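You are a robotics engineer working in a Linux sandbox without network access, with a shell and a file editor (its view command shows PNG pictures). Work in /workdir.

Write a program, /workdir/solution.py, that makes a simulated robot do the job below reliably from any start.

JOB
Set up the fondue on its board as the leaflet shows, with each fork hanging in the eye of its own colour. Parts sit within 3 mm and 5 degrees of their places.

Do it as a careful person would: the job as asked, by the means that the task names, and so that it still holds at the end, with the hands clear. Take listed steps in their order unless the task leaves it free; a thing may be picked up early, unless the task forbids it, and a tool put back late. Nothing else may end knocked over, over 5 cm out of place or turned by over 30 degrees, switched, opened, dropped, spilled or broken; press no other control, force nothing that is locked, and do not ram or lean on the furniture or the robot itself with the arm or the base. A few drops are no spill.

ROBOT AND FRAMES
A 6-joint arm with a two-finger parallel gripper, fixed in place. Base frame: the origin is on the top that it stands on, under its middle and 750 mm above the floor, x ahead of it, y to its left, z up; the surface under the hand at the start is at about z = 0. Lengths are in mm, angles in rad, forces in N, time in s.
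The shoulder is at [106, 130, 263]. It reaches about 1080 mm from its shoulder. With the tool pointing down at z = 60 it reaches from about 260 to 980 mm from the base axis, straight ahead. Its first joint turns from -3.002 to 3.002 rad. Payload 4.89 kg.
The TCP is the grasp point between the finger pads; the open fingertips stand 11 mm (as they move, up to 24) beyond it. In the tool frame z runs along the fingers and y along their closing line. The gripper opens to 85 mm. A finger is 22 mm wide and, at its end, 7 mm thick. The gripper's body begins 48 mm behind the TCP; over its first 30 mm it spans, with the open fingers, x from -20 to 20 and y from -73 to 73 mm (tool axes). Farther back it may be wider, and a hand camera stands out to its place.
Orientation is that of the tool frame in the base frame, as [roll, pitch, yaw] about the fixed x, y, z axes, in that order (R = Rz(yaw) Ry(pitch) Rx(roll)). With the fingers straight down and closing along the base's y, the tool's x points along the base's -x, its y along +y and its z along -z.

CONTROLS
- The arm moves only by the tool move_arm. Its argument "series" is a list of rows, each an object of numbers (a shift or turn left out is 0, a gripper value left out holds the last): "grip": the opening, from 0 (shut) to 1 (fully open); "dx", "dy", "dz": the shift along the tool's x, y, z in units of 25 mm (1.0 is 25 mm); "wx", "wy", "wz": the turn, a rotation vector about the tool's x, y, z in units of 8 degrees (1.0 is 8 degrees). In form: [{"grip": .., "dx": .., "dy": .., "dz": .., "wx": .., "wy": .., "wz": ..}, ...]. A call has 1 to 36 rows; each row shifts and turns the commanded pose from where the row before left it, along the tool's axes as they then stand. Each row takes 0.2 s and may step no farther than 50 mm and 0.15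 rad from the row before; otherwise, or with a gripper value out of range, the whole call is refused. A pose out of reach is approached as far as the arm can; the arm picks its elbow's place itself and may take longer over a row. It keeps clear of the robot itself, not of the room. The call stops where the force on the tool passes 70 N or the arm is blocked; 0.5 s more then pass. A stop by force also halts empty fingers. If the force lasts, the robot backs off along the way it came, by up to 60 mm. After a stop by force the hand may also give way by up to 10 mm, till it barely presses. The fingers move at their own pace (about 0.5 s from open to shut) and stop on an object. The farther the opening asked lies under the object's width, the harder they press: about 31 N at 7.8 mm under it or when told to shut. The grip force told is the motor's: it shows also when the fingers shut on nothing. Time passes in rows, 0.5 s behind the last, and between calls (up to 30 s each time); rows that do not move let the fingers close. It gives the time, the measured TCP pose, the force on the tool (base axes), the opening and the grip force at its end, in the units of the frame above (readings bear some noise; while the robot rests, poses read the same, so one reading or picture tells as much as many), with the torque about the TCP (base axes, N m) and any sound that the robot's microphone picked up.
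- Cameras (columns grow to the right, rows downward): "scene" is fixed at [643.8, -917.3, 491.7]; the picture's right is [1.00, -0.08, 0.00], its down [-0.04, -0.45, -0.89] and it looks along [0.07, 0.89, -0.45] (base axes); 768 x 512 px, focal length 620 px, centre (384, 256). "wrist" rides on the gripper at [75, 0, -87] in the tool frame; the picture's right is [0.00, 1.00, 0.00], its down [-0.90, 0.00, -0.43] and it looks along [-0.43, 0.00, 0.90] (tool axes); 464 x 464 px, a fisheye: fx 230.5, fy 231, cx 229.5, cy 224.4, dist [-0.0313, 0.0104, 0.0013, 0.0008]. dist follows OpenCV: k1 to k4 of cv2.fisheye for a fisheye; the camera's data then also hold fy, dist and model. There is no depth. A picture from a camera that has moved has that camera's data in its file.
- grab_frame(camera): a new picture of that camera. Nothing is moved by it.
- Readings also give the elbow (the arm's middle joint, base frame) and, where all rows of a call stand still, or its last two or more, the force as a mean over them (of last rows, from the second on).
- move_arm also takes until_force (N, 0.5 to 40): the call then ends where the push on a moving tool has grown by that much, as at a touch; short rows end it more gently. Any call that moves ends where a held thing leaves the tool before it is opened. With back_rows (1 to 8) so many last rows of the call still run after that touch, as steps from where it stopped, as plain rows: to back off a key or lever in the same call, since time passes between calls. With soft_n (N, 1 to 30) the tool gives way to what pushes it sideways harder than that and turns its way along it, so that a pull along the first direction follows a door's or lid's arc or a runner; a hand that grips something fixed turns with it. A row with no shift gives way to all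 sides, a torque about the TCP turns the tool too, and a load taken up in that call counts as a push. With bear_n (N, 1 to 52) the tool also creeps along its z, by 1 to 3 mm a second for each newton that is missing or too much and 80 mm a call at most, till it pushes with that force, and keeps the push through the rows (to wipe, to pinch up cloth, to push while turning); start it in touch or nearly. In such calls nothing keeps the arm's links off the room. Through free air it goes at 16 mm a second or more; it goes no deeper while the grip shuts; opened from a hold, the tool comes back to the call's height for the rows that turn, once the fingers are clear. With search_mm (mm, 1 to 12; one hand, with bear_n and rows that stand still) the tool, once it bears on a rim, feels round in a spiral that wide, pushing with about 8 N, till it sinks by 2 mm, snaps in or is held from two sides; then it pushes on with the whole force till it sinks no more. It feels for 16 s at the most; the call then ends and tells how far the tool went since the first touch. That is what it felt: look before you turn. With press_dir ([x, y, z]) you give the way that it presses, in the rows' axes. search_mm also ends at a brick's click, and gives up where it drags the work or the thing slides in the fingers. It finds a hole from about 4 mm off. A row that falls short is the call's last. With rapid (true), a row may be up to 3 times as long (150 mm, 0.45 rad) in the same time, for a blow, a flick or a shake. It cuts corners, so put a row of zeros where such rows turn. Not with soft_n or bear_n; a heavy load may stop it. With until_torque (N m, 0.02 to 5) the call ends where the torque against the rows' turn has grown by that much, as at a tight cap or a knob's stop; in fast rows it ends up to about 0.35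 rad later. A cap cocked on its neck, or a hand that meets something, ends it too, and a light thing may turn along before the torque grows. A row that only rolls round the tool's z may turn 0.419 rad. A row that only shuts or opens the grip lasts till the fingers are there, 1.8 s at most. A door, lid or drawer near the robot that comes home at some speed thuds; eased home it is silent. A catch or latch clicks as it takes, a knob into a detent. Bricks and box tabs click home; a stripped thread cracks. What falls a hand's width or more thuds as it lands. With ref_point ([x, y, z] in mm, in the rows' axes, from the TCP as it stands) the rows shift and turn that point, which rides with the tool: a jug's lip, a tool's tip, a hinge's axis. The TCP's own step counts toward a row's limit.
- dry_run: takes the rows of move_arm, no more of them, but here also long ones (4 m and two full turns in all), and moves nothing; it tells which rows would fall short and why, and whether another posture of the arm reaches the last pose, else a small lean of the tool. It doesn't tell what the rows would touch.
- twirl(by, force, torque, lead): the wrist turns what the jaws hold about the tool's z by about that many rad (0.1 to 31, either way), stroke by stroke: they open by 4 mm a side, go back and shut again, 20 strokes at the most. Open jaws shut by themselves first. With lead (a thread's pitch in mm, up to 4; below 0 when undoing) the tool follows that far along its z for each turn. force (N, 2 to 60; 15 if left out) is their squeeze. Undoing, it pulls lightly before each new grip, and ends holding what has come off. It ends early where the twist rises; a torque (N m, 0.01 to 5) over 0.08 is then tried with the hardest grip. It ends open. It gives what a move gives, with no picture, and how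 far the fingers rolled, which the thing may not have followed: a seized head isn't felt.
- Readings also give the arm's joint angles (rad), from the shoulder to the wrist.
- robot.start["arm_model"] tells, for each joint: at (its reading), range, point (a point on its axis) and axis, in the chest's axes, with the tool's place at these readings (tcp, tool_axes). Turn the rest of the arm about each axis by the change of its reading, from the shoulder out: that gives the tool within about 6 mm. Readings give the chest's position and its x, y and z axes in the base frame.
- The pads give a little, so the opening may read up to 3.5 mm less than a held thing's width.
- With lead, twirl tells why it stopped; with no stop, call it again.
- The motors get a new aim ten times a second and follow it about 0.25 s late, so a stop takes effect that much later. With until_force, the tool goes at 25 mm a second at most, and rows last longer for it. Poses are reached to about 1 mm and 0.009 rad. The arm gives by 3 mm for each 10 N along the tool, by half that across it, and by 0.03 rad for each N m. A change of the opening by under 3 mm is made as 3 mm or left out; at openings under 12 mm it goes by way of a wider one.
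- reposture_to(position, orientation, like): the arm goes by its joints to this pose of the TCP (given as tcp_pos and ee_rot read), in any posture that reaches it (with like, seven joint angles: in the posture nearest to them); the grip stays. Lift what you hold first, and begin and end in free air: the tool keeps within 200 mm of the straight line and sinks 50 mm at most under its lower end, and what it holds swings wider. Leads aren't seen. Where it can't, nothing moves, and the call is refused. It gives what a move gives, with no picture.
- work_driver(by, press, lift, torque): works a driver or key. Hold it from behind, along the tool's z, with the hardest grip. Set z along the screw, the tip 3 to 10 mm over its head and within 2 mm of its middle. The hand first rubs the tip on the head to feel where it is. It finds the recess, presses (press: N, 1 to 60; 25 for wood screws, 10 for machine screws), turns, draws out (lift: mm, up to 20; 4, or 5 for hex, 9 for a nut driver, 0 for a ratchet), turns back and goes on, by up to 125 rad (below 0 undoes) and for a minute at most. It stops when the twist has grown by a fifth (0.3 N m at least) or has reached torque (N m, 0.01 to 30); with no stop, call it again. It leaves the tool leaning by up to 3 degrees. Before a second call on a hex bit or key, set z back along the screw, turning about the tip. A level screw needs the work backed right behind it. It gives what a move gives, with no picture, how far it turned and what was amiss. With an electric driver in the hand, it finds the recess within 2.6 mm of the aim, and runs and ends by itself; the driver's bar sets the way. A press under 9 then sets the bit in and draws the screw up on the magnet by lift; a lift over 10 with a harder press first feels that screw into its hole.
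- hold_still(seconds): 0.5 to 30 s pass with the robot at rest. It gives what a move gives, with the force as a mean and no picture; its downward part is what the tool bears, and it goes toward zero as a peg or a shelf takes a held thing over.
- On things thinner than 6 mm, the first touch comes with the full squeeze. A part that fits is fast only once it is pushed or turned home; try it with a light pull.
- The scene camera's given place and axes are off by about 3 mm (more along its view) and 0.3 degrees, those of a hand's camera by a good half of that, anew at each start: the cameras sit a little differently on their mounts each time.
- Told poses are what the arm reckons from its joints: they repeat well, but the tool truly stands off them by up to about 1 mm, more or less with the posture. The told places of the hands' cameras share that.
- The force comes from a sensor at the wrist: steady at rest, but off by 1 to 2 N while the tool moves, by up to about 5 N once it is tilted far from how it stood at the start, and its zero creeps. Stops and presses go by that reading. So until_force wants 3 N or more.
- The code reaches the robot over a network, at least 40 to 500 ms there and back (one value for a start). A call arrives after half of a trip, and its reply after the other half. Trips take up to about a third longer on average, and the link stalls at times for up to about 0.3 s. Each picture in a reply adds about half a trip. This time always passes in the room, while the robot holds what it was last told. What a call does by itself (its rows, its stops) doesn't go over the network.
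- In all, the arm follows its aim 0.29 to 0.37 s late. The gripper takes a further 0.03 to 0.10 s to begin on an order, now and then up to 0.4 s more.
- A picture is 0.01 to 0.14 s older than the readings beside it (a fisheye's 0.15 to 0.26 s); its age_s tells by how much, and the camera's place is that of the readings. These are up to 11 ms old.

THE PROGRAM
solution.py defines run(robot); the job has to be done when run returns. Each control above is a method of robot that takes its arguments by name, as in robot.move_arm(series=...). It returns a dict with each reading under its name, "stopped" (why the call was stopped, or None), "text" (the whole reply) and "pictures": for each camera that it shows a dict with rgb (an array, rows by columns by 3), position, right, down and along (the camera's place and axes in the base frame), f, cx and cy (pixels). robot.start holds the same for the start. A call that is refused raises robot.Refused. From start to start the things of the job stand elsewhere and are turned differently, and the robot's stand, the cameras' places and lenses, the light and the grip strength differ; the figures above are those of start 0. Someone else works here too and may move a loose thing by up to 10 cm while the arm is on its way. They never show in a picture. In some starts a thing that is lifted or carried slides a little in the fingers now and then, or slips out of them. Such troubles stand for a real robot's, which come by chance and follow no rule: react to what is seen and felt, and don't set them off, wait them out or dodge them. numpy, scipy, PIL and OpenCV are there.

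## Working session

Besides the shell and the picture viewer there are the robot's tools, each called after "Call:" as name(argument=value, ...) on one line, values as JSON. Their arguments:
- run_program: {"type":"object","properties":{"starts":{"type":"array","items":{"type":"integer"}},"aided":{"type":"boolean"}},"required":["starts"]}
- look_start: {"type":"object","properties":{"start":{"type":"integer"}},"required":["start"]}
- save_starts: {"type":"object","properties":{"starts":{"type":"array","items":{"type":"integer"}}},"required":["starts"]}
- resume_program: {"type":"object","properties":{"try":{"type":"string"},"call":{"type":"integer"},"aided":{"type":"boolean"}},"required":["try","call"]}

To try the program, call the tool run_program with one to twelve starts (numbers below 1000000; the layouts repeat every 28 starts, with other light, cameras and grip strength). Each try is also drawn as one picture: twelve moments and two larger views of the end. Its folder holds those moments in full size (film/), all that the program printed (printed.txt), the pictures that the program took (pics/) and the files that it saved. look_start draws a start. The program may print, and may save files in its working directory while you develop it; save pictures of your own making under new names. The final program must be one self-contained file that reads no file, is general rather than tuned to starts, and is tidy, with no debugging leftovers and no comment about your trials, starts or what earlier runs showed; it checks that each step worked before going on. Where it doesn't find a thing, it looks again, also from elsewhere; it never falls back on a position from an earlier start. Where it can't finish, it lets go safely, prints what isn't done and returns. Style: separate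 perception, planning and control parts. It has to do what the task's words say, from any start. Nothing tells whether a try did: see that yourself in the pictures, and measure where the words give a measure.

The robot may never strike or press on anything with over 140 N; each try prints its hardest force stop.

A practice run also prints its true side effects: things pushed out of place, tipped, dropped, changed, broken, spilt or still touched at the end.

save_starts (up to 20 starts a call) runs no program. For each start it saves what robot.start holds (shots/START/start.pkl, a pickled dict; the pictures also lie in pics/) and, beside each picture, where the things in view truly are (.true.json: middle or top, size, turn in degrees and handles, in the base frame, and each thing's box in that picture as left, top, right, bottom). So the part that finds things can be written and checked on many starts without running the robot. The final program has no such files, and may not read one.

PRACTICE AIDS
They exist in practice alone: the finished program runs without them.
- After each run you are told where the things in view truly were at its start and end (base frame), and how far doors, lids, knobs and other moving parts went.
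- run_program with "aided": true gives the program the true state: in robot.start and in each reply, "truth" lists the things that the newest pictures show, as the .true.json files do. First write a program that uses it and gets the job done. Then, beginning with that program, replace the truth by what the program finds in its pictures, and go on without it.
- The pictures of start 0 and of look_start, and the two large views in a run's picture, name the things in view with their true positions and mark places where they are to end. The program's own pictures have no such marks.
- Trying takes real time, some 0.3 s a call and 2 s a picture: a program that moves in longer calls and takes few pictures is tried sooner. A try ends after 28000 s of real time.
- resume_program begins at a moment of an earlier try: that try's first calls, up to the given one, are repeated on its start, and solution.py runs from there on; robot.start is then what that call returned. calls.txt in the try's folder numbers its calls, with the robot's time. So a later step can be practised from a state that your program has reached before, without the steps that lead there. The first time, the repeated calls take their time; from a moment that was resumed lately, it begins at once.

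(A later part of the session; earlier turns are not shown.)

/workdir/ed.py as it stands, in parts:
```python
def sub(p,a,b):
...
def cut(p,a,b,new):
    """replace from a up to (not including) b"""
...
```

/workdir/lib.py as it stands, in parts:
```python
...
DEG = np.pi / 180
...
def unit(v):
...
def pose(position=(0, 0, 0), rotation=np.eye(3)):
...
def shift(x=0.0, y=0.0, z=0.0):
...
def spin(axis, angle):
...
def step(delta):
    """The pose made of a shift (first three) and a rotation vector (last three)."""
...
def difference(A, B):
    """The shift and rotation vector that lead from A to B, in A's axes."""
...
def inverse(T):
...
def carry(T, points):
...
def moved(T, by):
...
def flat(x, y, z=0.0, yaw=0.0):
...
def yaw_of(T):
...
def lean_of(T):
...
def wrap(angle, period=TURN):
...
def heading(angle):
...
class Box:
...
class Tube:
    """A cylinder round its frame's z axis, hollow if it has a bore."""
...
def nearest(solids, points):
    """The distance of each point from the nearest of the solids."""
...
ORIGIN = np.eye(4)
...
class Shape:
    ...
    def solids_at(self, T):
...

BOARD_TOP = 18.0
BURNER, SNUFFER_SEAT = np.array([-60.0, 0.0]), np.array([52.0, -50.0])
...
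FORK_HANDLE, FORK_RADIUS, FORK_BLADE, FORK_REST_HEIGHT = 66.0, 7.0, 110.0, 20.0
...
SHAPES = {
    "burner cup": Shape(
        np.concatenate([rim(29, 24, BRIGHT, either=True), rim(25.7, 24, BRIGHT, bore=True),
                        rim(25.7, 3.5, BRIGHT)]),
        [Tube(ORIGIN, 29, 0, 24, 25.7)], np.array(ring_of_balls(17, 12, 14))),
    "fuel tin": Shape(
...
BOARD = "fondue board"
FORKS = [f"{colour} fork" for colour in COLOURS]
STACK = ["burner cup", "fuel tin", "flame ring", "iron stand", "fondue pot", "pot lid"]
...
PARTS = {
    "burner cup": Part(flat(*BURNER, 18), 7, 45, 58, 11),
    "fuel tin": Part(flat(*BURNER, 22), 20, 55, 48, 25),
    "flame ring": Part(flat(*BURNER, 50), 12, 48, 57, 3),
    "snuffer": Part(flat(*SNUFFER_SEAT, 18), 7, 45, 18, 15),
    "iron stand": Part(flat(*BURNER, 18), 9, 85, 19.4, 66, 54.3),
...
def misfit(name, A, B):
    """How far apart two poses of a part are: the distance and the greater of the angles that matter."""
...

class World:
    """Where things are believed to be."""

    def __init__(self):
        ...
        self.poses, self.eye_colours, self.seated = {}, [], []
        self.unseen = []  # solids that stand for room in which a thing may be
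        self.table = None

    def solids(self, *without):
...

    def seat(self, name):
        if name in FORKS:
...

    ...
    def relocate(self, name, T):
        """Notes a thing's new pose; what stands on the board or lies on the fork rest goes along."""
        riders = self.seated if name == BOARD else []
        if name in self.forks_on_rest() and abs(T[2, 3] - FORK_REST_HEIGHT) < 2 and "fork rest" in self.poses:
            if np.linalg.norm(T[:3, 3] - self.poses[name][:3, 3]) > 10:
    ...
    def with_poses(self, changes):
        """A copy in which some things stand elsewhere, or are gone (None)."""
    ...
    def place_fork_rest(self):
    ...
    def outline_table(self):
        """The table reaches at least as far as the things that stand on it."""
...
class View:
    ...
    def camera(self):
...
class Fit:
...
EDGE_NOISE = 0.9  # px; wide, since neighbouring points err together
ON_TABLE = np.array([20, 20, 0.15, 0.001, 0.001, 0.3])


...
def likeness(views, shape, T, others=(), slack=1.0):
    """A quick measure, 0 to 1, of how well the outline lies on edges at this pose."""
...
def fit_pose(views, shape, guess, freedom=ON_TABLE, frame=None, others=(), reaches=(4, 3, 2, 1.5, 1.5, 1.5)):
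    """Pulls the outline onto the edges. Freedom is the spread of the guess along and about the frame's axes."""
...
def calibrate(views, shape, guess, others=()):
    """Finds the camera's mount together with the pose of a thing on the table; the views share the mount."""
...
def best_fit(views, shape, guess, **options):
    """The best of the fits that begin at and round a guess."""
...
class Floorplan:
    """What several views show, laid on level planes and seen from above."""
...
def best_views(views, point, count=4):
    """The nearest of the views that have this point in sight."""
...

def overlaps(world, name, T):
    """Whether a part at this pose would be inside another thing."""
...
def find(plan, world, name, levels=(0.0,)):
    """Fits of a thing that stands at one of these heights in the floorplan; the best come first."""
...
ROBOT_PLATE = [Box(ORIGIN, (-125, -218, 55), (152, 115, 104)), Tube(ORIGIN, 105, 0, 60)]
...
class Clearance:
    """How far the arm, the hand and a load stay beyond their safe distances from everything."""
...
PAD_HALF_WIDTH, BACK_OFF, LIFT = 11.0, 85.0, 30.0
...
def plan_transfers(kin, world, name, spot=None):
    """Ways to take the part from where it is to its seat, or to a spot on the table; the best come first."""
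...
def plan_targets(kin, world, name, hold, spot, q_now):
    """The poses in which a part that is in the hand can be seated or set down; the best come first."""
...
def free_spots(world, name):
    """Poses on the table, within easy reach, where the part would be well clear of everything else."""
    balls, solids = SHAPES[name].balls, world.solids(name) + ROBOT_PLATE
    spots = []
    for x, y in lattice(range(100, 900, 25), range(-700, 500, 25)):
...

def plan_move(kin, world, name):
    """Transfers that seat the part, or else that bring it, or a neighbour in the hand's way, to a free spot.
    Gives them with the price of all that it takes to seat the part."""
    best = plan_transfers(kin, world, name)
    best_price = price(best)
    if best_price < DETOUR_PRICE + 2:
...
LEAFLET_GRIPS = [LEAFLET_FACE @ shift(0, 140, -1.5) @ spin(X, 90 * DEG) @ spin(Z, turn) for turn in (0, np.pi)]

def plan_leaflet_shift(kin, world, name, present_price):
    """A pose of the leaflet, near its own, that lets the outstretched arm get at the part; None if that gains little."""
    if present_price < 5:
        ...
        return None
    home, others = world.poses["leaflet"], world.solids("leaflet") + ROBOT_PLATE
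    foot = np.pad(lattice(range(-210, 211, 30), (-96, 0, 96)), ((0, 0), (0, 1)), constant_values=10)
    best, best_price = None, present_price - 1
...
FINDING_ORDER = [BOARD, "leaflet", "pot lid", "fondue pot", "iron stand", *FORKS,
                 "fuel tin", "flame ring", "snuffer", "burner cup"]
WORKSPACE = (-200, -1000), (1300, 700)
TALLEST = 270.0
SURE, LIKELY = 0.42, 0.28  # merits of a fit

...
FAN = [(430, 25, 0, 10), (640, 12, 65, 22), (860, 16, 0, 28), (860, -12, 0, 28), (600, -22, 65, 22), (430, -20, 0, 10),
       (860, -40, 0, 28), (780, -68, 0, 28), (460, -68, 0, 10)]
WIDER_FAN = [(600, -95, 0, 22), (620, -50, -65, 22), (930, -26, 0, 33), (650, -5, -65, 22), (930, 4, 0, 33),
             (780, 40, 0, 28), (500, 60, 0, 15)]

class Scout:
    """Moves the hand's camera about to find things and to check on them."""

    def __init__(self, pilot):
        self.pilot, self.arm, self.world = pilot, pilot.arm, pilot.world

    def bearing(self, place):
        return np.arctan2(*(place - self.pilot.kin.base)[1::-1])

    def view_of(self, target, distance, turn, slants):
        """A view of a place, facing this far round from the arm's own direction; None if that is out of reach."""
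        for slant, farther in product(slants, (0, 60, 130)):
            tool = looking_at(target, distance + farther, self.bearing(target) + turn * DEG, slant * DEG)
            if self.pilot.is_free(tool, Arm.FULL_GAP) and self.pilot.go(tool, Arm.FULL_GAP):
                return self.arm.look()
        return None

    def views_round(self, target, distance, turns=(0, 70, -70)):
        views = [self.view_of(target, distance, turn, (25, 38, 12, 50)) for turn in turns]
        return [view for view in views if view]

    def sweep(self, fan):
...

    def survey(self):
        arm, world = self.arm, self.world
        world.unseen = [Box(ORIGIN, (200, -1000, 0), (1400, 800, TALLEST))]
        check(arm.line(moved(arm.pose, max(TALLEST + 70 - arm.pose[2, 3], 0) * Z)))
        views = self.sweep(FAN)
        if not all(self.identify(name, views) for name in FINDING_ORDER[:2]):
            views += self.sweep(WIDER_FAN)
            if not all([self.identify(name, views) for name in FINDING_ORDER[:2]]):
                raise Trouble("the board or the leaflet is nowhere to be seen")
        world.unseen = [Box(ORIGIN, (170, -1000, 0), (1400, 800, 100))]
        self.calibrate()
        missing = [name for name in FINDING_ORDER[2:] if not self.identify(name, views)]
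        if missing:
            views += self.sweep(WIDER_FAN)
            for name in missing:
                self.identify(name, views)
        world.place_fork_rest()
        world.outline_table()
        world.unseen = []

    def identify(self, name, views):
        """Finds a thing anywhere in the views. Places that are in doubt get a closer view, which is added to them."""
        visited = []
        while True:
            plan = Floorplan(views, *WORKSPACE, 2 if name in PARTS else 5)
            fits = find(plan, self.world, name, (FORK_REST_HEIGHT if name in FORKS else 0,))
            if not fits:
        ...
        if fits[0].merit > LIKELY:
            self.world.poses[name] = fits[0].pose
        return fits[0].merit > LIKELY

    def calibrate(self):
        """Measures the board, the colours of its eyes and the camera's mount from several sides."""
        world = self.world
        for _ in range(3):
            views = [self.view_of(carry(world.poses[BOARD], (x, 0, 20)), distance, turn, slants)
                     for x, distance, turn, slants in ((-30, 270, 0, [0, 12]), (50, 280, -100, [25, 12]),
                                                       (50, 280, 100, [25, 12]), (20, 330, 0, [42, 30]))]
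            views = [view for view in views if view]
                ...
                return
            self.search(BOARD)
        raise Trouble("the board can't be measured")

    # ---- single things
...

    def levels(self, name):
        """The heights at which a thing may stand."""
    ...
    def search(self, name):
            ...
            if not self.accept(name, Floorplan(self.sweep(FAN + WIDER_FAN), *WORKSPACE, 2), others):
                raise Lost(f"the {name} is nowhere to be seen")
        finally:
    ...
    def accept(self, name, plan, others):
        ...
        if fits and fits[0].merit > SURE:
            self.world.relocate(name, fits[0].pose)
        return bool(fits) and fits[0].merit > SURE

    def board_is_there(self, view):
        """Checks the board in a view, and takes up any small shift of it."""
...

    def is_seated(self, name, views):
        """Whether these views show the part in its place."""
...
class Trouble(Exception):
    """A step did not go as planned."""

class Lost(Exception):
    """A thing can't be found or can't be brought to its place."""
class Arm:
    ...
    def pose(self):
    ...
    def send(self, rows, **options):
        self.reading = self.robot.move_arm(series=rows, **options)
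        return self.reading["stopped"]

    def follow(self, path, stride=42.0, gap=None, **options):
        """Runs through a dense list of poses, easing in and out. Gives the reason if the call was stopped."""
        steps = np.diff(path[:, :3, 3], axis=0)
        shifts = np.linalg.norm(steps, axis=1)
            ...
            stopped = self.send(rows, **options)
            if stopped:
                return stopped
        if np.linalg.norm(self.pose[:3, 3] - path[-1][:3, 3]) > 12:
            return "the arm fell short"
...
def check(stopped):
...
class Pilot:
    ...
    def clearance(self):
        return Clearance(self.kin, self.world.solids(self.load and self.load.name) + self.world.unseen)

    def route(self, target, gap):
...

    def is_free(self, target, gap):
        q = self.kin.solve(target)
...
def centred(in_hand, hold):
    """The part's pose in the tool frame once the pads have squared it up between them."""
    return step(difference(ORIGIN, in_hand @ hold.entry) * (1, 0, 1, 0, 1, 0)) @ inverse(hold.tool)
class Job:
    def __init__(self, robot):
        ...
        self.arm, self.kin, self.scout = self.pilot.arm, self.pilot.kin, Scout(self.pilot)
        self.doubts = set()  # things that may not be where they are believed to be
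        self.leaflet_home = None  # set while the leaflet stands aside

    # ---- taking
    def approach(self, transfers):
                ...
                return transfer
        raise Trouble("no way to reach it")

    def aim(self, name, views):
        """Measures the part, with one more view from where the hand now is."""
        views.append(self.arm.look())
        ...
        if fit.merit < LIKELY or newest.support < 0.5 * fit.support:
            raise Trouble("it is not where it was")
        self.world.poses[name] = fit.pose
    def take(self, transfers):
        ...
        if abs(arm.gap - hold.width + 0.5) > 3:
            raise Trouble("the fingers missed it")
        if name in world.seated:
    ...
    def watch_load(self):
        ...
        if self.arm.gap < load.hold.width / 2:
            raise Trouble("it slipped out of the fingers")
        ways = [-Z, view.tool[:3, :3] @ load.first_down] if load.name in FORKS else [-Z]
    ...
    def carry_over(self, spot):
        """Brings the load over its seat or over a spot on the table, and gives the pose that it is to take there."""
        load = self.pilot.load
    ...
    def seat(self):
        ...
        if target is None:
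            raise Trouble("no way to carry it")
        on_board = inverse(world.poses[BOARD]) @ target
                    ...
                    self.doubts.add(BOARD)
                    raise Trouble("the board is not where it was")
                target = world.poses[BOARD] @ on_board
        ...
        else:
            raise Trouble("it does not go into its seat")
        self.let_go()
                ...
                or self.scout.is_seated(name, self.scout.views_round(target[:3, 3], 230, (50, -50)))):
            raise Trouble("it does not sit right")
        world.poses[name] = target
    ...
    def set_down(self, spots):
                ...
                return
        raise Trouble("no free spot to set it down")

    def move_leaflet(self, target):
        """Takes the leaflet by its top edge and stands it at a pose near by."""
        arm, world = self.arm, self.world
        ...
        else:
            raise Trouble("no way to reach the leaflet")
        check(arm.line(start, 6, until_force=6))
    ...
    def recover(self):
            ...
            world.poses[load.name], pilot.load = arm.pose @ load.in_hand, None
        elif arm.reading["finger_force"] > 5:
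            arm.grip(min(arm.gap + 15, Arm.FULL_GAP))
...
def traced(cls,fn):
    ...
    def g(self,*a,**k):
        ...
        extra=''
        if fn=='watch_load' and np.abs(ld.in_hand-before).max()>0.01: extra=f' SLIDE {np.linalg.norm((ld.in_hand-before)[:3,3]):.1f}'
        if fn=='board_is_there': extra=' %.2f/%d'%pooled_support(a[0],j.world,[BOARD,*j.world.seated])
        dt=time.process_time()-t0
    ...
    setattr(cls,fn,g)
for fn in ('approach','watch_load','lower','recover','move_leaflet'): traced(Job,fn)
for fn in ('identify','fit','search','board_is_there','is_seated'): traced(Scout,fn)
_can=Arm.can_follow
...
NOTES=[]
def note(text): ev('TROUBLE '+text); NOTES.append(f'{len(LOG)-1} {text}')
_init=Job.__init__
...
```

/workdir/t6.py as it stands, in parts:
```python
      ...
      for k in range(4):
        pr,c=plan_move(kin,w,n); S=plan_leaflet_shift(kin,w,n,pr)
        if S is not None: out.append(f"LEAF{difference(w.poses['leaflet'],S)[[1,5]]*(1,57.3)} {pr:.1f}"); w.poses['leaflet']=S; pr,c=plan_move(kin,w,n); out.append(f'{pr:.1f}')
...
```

```bash
cd /workdir; python - <<'E'
from ed import *
# ---- world
sub('src/c0_world.py','''        self.unseen = []  # solids that stand for room in which a thing may be
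''','''        self.doubts = set()  # things that may not be where they are believed to be
        self.unseen = []  # solids that stand for room that hasn't been searched yet
''')
sub('src/c0_world.py','''    def seat(self, name):''','''    def whereabouts(self, name):
        """The room in which a thing may be if it has been moved."""
        radius, top = {BOARD: (300, 205), "leaflet": (320, TALLEST)}.get(name, (170, 90))
        return Tube(shift(*self.poses[name][:2, 3]), radius, 0, top)

    def hazards(self, *without):
        return self.unseen + [self.whereabouts(name) for name in self.doubts - set(without) if name in self.poses]

    def seat(self, name):''')
sub('src/c0_world.py','''class World:''','''def is_askew(name, T):
    """Whether a part stands or lies otherwise than flat."""
    return abs(T[2, 2]) > np.sin(4 * DEG) if name in FORKS else lean_of(T) > 3 * DEG


class World:''')
sub('src/b_set.py','''BOARD_TOP = 18.0''','''BOARD_TOP, TALLEST = 18.0, 270.0''')
sub('src/f2_scout.py','''TALLEST = 270.0
''','')
# ---- fits
sub('src/c1_fit.py','''ON_TABLE = np.array([20, 20, 0.15, 0.001, 0.001, 0.3])
''','''# How far a fit may shift and turn a thing.
ON_TABLE = np.array([20, 20, 0.15, 0.001, 0.001, 0.3])
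NUDGED = np.array([3, 3, 0.15, 0.001, 0.001, 0.03])
ASKEW = np.array([10, 10, 6, 0.15, 0.15, 0.2])
''')
sub('src/c2_find.py','''def overlaps(''','''def askew_fit(views, world, name, T):
    """The best fit of a part that rests near this pose with one side up on something."""
    views, shape, others = best_views(views, T[:3, 3] + 20 * Z, 5), world.shapes[name], world.solids(name)
    frame = flat(*T[:3, 3], yaw_of(T))
    axes = (X, -X) if name in FORKS else heading(np.arange(8) * 45 * DEG)
    guesses = [frame @ shift(z=rise) @ spin(axis, lean * DEG) @ inverse(frame) @ T
               for axis in axes for lean, rise in ((8, 4), (18, 10))]
    fits = [fit_pose(views, shape, guess, ASKEW, others=others, reaches=(7, 5, 4, 3, 2, 1.5, 1.5)) for guess in guesses]
    return max(fits, key=lambda fit: fit.merit)


def overlaps(''')
# ---- planning
sub('src/e2_grasp.py','''    balls, solids = SHAPES[name].balls, world.solids(name) + ROBOT_PLATE
''','''    balls, solids = SHAPES[name].balls, world.solids(name) + world.hazards(name) + ROBOT_PLATE
''')
sub('src/e2_grasp.py','''def plan_move(kin, world, name):''','''def plan_parking(kin, world, name):
    """Transfers that bring the part to a free spot."""
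    return min((plan_transfers(kin, world, name, spot) for spot in free_spots(world, name)), key=price, default=[])


def plan_move(kin, world, name):''')
sub('src/e2_grasp.py','''    best = plan_transfers(kin, world, name)
    best_price''','''    best = [] if is_askew(name, world.poses[name]) else plan_transfers(kin, world, name)
    best_price''')
sub('src/e2_grasp.py','''def plan_leaflet_shift(kin, world, name, present_price):
    """A pose of the leaflet, near its own,''','''def plan_leaflet_shift(kin, world, name, home, present_price):
    """A pose of the leaflet, near its home,''')
sub('src/e2_grasp.py','''    home, others = world.poses["leaflet"], world.solids("leaflet") + ROBOT_PLATE
''','''    others = world.solids("leaflet") + ROBOT_PLATE
''')
sub('t6.py','plan_leaflet_shift(kin,w,n,pr)',"plan_leaflet_shift(kin,w,n,w.poses['leaflet'],pr)")
# ---- arm
sub('src/f_arm.py','''class Lost(Exception):''','''class Bump(Trouble):
    """The arm met something, or did not get where it was sent."""


class Lost(Exception):''')
sub('src/f_arm.py','''        self.reading = self.robot.move_arm(series=rows, **options)
        return self.reading["stopped"]
''','''        try:
            self.reading = self.robot.move_arm(series=rows, **options)
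        except self.robot.Refused as refusal:
            return f"the move was refused: {refusal}"
        return self.reading["stopped"]
''')
sub('src/f_arm.py','''    if stopped:
        raise Trouble(stopped)
''','''    if stopped and "left the tool" in stopped:
        raise Trouble("it slipped out of the fingers")
    if stopped:
        raise Bump(stopped)
''')
sub('src/f_arm.py','''        return Clearance(self.kin, self.world.solids(self.load and self.load.name) + self.world.unseen)
''','''        held = self.load and self.load.name
        return Clearance(self.kin, self.world.solids(held) + self.world.hazards(held))
''')
sub('src/f_arm.py','''    def is_free(self''','''    def rise_to(self, height):
        """Takes the hand straight up, as far as it gets without touching anything."""
        if self.arm.pose[2, 3] < height:
            self.arm.line(moved(self.arm.pose, (height - self.arm.pose[2, 3]) * Z), 5, until_force=12)

    def is_free(self''')
# ---- scout
cut('src/f2_scout.py','class Scout:','    def bearing','''class Scout:
    """Moves the hand's camera about to find things and to check on them."""

    def __init__(self, pilot):
        self.pilot, self.arm, self.world = pilot, pilot.arm, pilot.world
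        self.trusted = set()  # things that were doubted at a glance, and then found in their place

    def look(self):
        """A view from where the hand is. Loose things near by that it doesn't show in their place come into doubt."""
        world, load, view = self.world, self.pilot.load, self.arm.look()
        if load:
            world.poses[load.name] = view.tool @ load.in_hand
        skipped = {*world.seated, *world.doubts, *self.trusted, load and load.name}
        for name, T in world.poses.items():
            if name in FINDING_ORDER and name not in skipped and np.linalg.norm(T[:3, 3] - view.camera[:3, 3]) < 450:
                fit = self.fit(name, [view], freedom=NUDGED, reaches=(3, 2, 1.5))
                if fit.points > (40 if name in PARTS else 150) and fit.support < 0.12:
                    world.doubts.add(name)
        return view

''')
sub('src/f2_scout.py','''                return self.arm.look()
''','''                return self.look()
''')
cut('src/f2_scout.py','    def survey(self):','    def identify','''    def survey(self):
        world = self.world
        world.poses.clear()
        world.unseen = [Box(ORIGIN, (200, -1000, 0), (1400, 800, TALLEST))]
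        self.pilot.rise_to(TALLEST + 70)
        views = self.sweep(FAN)
        if not all(self.identify(name, views) for name in FINDING_ORDER[:2]):
            views += self.sweep(WIDER_FAN)
            if not all([self.identify(name, views) for name in FINDING_ORDER[:2]]):
                raise Trouble("the board or the leaflet is nowhere to be seen")
        world.unseen = [LOW_THINGS]
        self.calibrate()
        self.identify("leaflet", views)
        missing = [name for name in FINDING_ORDER[2:] if not self.identify(name, views)]
        if missing:
            views += self.sweep(WIDER_FAN)
            for name in missing:
                self.identify(name, views)
        world.place_fork_rest()
        world.outline_table()
        world.unseen = []

''')
sub('src/f2_scout.py','''SURE, LIKELY''','''LOW_THINGS = Box(ORIGIN, (170, -1000, 0), (1400, 800, 100))
SURE, LIKELY''')
sub('src/f2_scout.py','''        for _ in range(3):
            views = [self.view_of(carry''','''        for _ in range(3):
            if BOARD in world.doubts and not self.search(BOARD):
                break
            views = [self.view_of(carry''')
sub('src/f2_scout.py','''                return
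            self.search(BOARD)
''','''                return
            world.doubts.add(BOARD)
''')
cut('src/f2_scout.py','    def levels(self','    def board_is_there','''    def measure(self, name, views):
        freedom = ASKEW / 2 if is_askew(name, self.world.poses[name]) else ON_TABLE
        return best_fit(views, SHAPES[name], self.world.poses[name], freedom=freedom, others=self.world.solids(name))

    def levels(self, name):
        """The heights at which a thing may stand."""
        if name in FORKS:
            return FORK_REST_HEIGHT, FORK_RADIUS, BOARD_TOP + FORK_RADIUS
        return sorted({0.0, BOARD_TOP, PARTS[name].seat[2, 3]}) if name in PARTS else (0.0,)

    def search(self, name):
        """Finds a thing that may have moved: first round its last place, then all over the table."""
        world = self.world
        last = world.poses.get(name)
        world.doubts.add(name)
        if last is not None:
            room, place, views = world.whereabouts(name), last[:3, 3] * (1, 1, 0), []
            facing = wrap(yaw_of(last) + 90 * DEG - self.bearing(place)) / DEG if name == "leaflet" else 0
            for turns in ((35, -35), (100, -100, 0)):
                views += self.views_round(place + room.high / 3 * Z, room.radius + 90, facing + np.array(turns))
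                if self.accept(name, Floorplan(views, place - room.radius, place + room.radius, room.radius / 110)):
                    if misfit(name, last, world.poses[name])[0] < 4:
                        self.trusted.add(name)
                    return True
        unseen, world.unseen = world.unseen, [LOW_THINGS]
        try:
            self.pilot.rise_to(150)
            views = self.sweep(FAN + WIDER_FAN)
            return self.identify(name, views, self.levels(name)) and self.search_again(name, last)
        finally:
            world.unseen = unseen

    def accept(self, name, plan):
        """Notes where the floorplan shows the thing, if it shows it clearly."""
        world = self.world
        others = world.with_poses(dict.fromkeys(world.doubts - {name} | set(world.seated if name == BOARD else [])))
        fits = find(plan, others, name, self.levels(name)) if plan.views else []
        if not fits:
            return False
        best = fits[0]
        if name in PARTS and best.merit < 0.6 and len(plan.views) > 1:
            askew = max((askew_fit(plan.views, others, name, fit.pose) for fit in fits[:2]), key=lambda fit: fit.merit)
            best = askew if askew.merit > 1.25 * best.merit else best
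        if best.merit > SURE:
            world.relocate(name, best.pose)
            world.doubts.discard(name)
        return best.merit > SURE

''')
sub('src/f2_scout.py','''            return self.identify(name, views, self.levels(name)) and self.search_again(name, last)
''','''            return self.identify(name, views, self.levels(name))
''')
sub('src/f2_scout.py','''    def identify(self, name, views):''','''    def identify(self, name, views, levels=None):''')
sub('src/f2_scout.py','''name, (FORK_REST_HEIGHT if name in FORKS else 0,))''','''name, levels or [FORK_REST_HEIGHT if name in FORKS else 0])''')
sub('src/f2_scout.py','''            self.world.poses[name] = fits[0].pose
''','''            self.world.relocate(name, fits[0].pose)
            self.world.doubts.discard(name)
''')
sub('src/c0_world.py','''        riders = self.seated if name == BOARD else []
''','''        riders = self.seated if name == BOARD and name in self.poses else []
''')
cut('src/f2_scout.py','    def is_seated(self',None,'''    def fit_in_seat(self, name, views):
        """The part's fit at its seat; it has no support if it leads away from there."""
        seat = self.world.seat(name)
        if name in FORKS:
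            seat = seat @ spin(Z, yaw_of(self.world.poses[name]) - yaw_of(seat))
        fit = self.fit(name, views, seat, freedom=NUDGED * (1, 1, 1, 1, 1, 2))
        distance, angle = misfit(name, fit.pose, seat)
        return Fit(fit.pose, fit.support * (distance < 2.8 and angle < 4 * DEG), fit.points)

    def is_seated(self, name, views, least_merit=LIKELY):
        """Whether the part is in its place; closer views are taken if these leave it open."""
        if self.fit_in_seat(name, views).merit > least_merit:
            return True
        fit = self.fit_in_seat(name, self.views_round(self.world.seat(name)[:3, 3] + 15 * Z, 230, (50, -50)))
        return fit.merit > least_merit or fit.points < 40

    def inspect(self):
        """Checks the board and all that has been put on it."""
        world = self.world
        views = self.views_round(carry(world.poses[BOARD], (20, 0, 70)), 330, (0, 100, -100))
        if not all([self.board_is_there(view) for view in views]) or BOARD in world.doubts:
            world.doubts.add(BOARD)
            raise Trouble("the board is not where it was")
        for name in list(world.seated):
            if self.fit_in_seat(name, views).points > 60 and not self.is_seated(name, views, 0.15):
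                world.seated.remove(name)
                world.doubts.add(name)
''')
E
cat > src/g_job.py <<'E'


# ======================================================================================
# The job
# ======================================================================================

NEAR = 42.0  # how far before a grasp the last look is taken
PROBES = [(0, 0), (1, 0), (-1, 0), (0, 1), (0, -1), (2, 0)]  # steps round a seat that a part has missed
MAX_TROUBLES, MAX_MOVES = 7, 50


def centred(in_hand, hold):
    """The part's pose in the tool frame once the pads have squared it up between them."""
    return step(difference(ORIGIN, in_hand @ hold.entry) * (1, 0, 1, 0, 1, 0)) @ inverse(hold.tool)


class Job:
    def __init__(self, robot):
        self.world = World()
        self.pilot = Pilot(robot, self.world)
        self.arm, self.kin, self.scout = self.pilot.arm, self.pilot.kin, Scout(self.pilot)
        self.leaflet_home = None  # set while the leaflet stands aside
        self.bumps = 0  # in a row; each makes the next try take another hold
        self.shaken = False  # whether something may have hit what is on the board

    # ---- taking

    def approach(self, transfers):
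        first = 3 * self.bumps % len(transfers)
        for transfer in (transfers[first:] + transfers[:first])[:15]:
            hold = transfer.hold
            grasp = transfer.source @ hold.entry
            if self.pilot.go(grasp @ shift(z=-BACK_OFF), hold.width + hold.play, [grasp, moved(grasp, LIFT * Z)]):
                return transfer
        raise Bump("no way to reach it")

    def aim(self, name, views):
        """Measures the part, with one more view from where the hand now is."""
        views.append(self.scout.look())
        fit = self.scout.measure(name, views)
        newest = self.scout.fit(name, views[-1:], fit.pose, reaches=())
        if fit.merit < LIKELY or newest.support < 0.5 * fit.support:
            self.world.doubts.add(name)
            raise Trouble("it is not where it was")
        self.world.poses[name] = fit.pose
        self.world.doubts.discard(name)
        if self.world.doubts:
            raise Trouble("something near it has moved")

    def take(self, transfers):
        arm, world = self.arm, self.world
        transfer = self.approach(transfers)
        name, hold, views = transfer.name, transfer.hold, []
        world.poses[name] = transfer.source
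        self.aim(name, views)
        check(arm.line(world.poses[name] @ hold.entry @ shift(z=-NEAR), 8, until_force=9))
        self.aim(name, views)
        world.doubts.add(name)
        if name in world.seated:
            world.seated.remove(name)
        grasp = world.poses[name] @ hold.entry
        check(arm.line(grasp, 5, until_force=9) or arm.settle(grasp, within=0.6))
        arm.grip(0)
        if abs(arm.gap - hold.width + 0.5) > 3:
            raise Bump("the fingers missed it")
        self.pilot.load = Load(name, hold, centred(inverse(arm.pose) @ world.poses[name], hold), -arm.pose[2, :3])
        check(arm.line(moved(arm.pose, LIFT * Z), 8))
        self.check_load()
        return transfer

    # ---- putting

    def holds_load(self):
        return self.arm.gap > self.pilot.load.hold.width / 2

    def check_load(self):
        self.arm.rest()
        if not self.holds_load():
            raise Trouble("it slipped out of the fingers")

    def tool_over(self, target, height):
        return moved(target, height * Z) @ inverse(self.pilot.load.in_hand)

    def carry_over(self, spot):
        """Brings the load over its seat or over a spot on the table, and gives the pose that it is to take there."""
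        load = self.pilot.load
        hover = PARTS[load.name].hover if spot is None else LIFT
        for target in plan_targets(self.kin, self.world, load.name, load.hold, spot, self.arm.joints)[:6]:
            if self.pilot.go(self.tool_over(target, hover), then=[self.tool_over(target, 0)]):
                return target
        return None

    def lower(self, target, entry):
        """Lowers the load till it touches, lining it up shortly before it enters. Tells how far short it stays."""
        arm, load = self.arm, self.pilot.load
        before = self.tool_over(target, entry + 8)
        foot = carry(load.in_hand, (0, 0, -FORK_BLADE if load.name in FORKS else 0))
        if not (arm.line(before, 3, until_force=5) or arm.settle(before, foot)):
            arm.line(self.tool_over(target, -8), 1.5 if entry < 30 else 4, until_force=5)
        self.check_load()
        return (arm.pose @ load.in_hand)[2, 3] - target[2, 3]

    def is_home(self, target, short):
        """A part that stays short of its seat is caught on the rim, unless it has slid down in the fingers."""
        name, entry = self.pilot.load.name, PARTS[self.pilot.load.name].entry
        if short < entry - 3 or name in FORKS:
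            return short < entry / 2 or name not in FORKS
        view, others = self.scout.look(), self.world.solids(name)
        home, caught = (likeness([view], SHAPES[name], moved(target, height * Z), others) for height in (0, entry))
        return home > caught

    def feel_for_seat(self, target):
        """Lowers the load into its seat, trying first the way that makes up for a slide in the fingers."""
        arm, load = self.arm, self.pilot.load
        entry, pace = PARTS[load.name].entry, 4.5 if load.name in FORKS else 2.7
        way = unit(np.cross(Z, arm.pose[:3, 1]))
        way *= -1 if way @ arm.pose[:3, :3] @ load.first_down > 0 else 1
        for along, across in PROBES:
            aim = moved(target, pace * (along * way + across * np.cross(Z, way)))
            height = (arm.pose @ load.in_hand)[2, 3] - target[2, 3]
            check(arm.line(self.tool_over(aim, height), 5))
            short = self.lower(aim, entry)
            if self.is_home(aim, short):
                return
            check(arm.line(self.tool_over(aim, max(short, entry) + 12), 5))
        raise Trouble("it does not go into its seat")

    def let_go(self):
        arm, load = self.arm, self.pilot.load
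        self.world.poses[load.name] = arm.pose @ load.in_hand
        arm.grip(load.hold.width + 0.6 * load.hold.play)
        self.pilot.load = None
        check(arm.line(arm.pose @ shift(z=-BACK_OFF), 15))

    def seat(self):
        world, name = self.world, self.pilot.load.name
        target = self.carry_over(None)
        if target is None:
            raise Bump("no way to carry it")
        on_board = inverse(world.poses[BOARD]) @ target
        if not self.scout.board_is_there(self.scout.look()) or BOARD in world.doubts:
            world.doubts.add(BOARD)
            raise Trouble("the board is not where it was")
        target = world.poses[BOARD] @ on_board
        self.feel_for_seat(target)
        self.let_go()
        world.poses[name] = target
        if not self.scout.is_seated(name, [self.scout.look()]):
            raise Trouble("it does not sit right")
        world.seated.append(name)
        world.doubts.discard(name)

    def set_down(self, spots):
        name = self.pilot.load.name
        for spot in spots:
            target = self.carry_over(spot)
            if target is not None:
                self.lower(target, 0)
                self.let_go()
                self.world.poses[name] = target
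                self.aim(name, [])
                return
        raise Trouble("no free spot to set it down")

    def move_leaflet(self, target):
        """Takes the leaflet by its top edge and stands it at a pose near by."""
        arm, world = self.arm, self.world
        if not self.scout.search("leaflet"):
            raise Trouble("the leaflet is not where it was")
        for grip in LEAFLET_GRIPS:
            start, end = world.poses["leaflet"] @ grip, target @ grip
            if self.pilot.go(start @ shift(z=-BACK_OFF), 50, [start, end, end @ shift(z=-BACK_OFF)]):
                break
        else:
            raise Trouble("no way to reach the leaflet")
        world.doubts.add("leaflet")
        check(arm.line(start, 6, until_force=6))
        arm.grip(0)
        if arm.gap < 0.5:
            raise Trouble("the fingers missed the leaflet")
        check(arm.line(moved(start, 6 * Z), 2) or arm.line(moved(end, 6 * Z), 6) or arm.line(end, 2))
        arm.grip(50)
        world.poses["leaflet"] = target
        check(arm.line(arm.pose @ shift(z=-BACK_OFF), 15))
        self.scout.search("leaflet")

    # ---- troubles

    def free_hand(self):
        """Opens the fingers and draws them back from what is close to them."""
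        arm = self.arm
        if arm.reading["finger_force"] > 5:
            arm.grip(min(arm.gap + 15, Arm.FULL_GAP))
        if Clearance(self.kin, self.world.solids())(arm.joints, arm.gap)[0] < 10:
            arm.line(arm.pose @ shift(z=-NEAR), 5, until_force=12)

    def recover(self):
        """Gets the hand free and empty after a trouble."""
        arm, pilot, world = self.arm, self.pilot, self.world
        arm.rest()
        load = pilot.load
        if load and self.holds_load():
            if BOARD in world.doubts:
                pilot.rise_to(world.whereabouts(BOARD).high + 60)
            self.set_down(free_spots(world, load.name))
            return
        if load:
            world.poses[load.name], pilot.load = arm.pose @ load.in_hand, None
            self.shaken |= nearest(world.shapes[BOARD].solids_at(world.poses[BOARD]), arm.pose[:3, 3] * (1, 1, 0)) < 100
        self.free_hand()

    def clear_doubts(self):
        """Finds again what may have moved. A part that doesn't show up is looked for once more in its turn."""
        world = self.world
        for name in FINDING_ORDER:
            if name in world.doubts:
                if name in world.poses:
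                    self.pilot.rise_to(world.whereabouts(name).high + 50)
                if name == BOARD:
                    self.scout.calibrate()
                elif not self.scout.search(name) and name in PARTS:
                    world.poses.pop(name, None)
                world.doubts.discard(name)

    def persist(self, action):
        """Tries an action till it gets through."""
        self.bumps = 0
        for attempt in range(MAX_TROUBLES):
            try:
                if attempt:
                    self.recover()
                return action()
            except Trouble as trouble:
                note(trouble)
                reason = trouble
                if isinstance(trouble, Bump):
                    self.bumps += 1
                    self.shaken = True
        raise Lost(reason)

    def give_up(self):
        """Stands the load on whatever is under it, and clears the hand."""
        arm = self.arm
        arm.rest()
        if self.pilot.load and self.holds_load():
            arm.line(moved(arm.pose, -arm.pose[2, 3] * Z), 3, until_force=5)
        self.pilot.load = None
        self.free_hand()
        self.pilot.rise_to(arm.pose[2, 3] + 100)

    # ---- the whole

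    def remaining(self):
        return [name for name in PARTS if name not in self.world.seated]

    def plan(self, name):
        """The transfers to try next for this part. What stands over its seat has to go first."""
        kin, world = self.kin, self.world
        later = list(PARTS)[list(PARTS).index(name) + 1:] if name in STACK else []
        over = [other for other in later if other in world.poses
                and np.linalg.norm((world.poses[other] - world.seat(name))[:2, 3]) < 70]
        if over:
            return plan_parking(kin, world, max(over, key=lambda other: world.poses[other][2, 3]))
        cost, transfers = plan_move(kin, world, name)
        home = world.poses["leaflet"] if self.leaflet_home is None else self.leaflet_home
        aside = plan_leaflet_shift(kin, world, name, home, cost)
        if aside is None:
            return transfers
        self.leaflet_home = home
        self.move_leaflet(aside)
        self.clear_doubts()
        return plan_move(kin, world, name)[1]

    def advance(self):
        """One move toward seating the next part."""
        self.clear_doubts()
        if self.shaken:
            self.scout.inspect()
            self.shaken = False
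            self.clear_doubts()
        name = self.remaining()[0]
        if name not in self.world.poses and not self.scout.search(name):
            raise Lost(f"the {name} is nowhere to be seen")
        transfers = self.plan(name)
        if not transfers:
            self.world.doubts.add(name)
            raise Trouble(f"there is no hold on the {name}")
        transfer = self.take(transfers)
        if transfer.spot is None:
            self.seat()
        else:
            self.set_down([transfer.spot])

    def return_leaflet(self):
        self.clear_doubts()
        self.move_leaflet(self.leaflet_home)
        self.leaflet_home = None

    def final_look(self):
        self.clear_doubts()
        self.scout.inspect()

    def assemble(self):
        self.persist(self.scout.survey)
        for _ in range(MAX_MOVES):
            count = len(self.world.seated)
            self.persist(self.advance)
            if self.leaflet_home is not None and len(self.world.seated) > count:
                self.persist(self.return_leaflet)
            if not self.remaining():
                self.persist(self.final_look)
            if not self.remaining():
                return
        raise Lost("the parts don't stay in their places")


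def note(trouble):
    pass


def run(robot):
    job = Job(robot)
    try:
        job.assemble()
        print("The fondue is set up.")
    except Lost as reason:
        job.give_up()
        print(f"Stopped, since {reason}. Not in place: {', '.join(job.remaining())}.")
E
python - <<'E'
from ed import *
sub('dev.py','''        if fn=='watch_load' and np.abs(ld.in_hand-before).max()>0.01: extra=f' SLIDE {np.linalg.norm((ld.in_hand-before)[:3,3]):.1f}'
''','''        if fn=='fit_in_seat' and r.merit>0.45: return r
''')
sub('dev.py',"('approach','watch_load','lower','recover','move_leaflet')","('approach','lower','is_home','recover','move_leaflet')")
sub('dev.py',"('identify','fit','search','board_is_there','is_seated')","('identify','measure','search','board_is_there','fit_in_seat','inspect')")
sub('dev.py',"def note(text): ev('TROUBLE '+text); NOTES.append(f'{len(LOG)-1} {text}')","""def note(t):
    j=JOB[0]; text=f"{(j.remaining()+['end'])[0]}: {str(t)[:60]}"; ev('TROUBLE '+text+f' doubts {j.world.doubts}'); NOTES.append(f'{len(LOG)-1} {text}')
_look=Scout.look
def dev_slook(self):
    b=set(self.world.doubts); v=_look(self)
    for n in self.world.doubts-b: ev('DOUBT '+n+versus(n,self.world.poses[n])); NOTES.append(f'{len(LOG)-1} ?{n}')
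    return v
Scout.look=dev_slook
_home=Job.is_home
def dev_home(self,target,short):
    r=_home(self,target,short)
    if not r or short>4 and self.pilot.load.name not in FORKS: NOTES.append(f'{len(LOG)-1} {self.pilot.load.name} short {short:.0f} {r}')
    return r
Job.is_home=dev_home""")
E
sh mk.sh; cp lib.py solution.py; python -c "import lib"; python -m pyflakes final.py 2>&1 | head
```

```text
python3.13: No module named pyflakes
```

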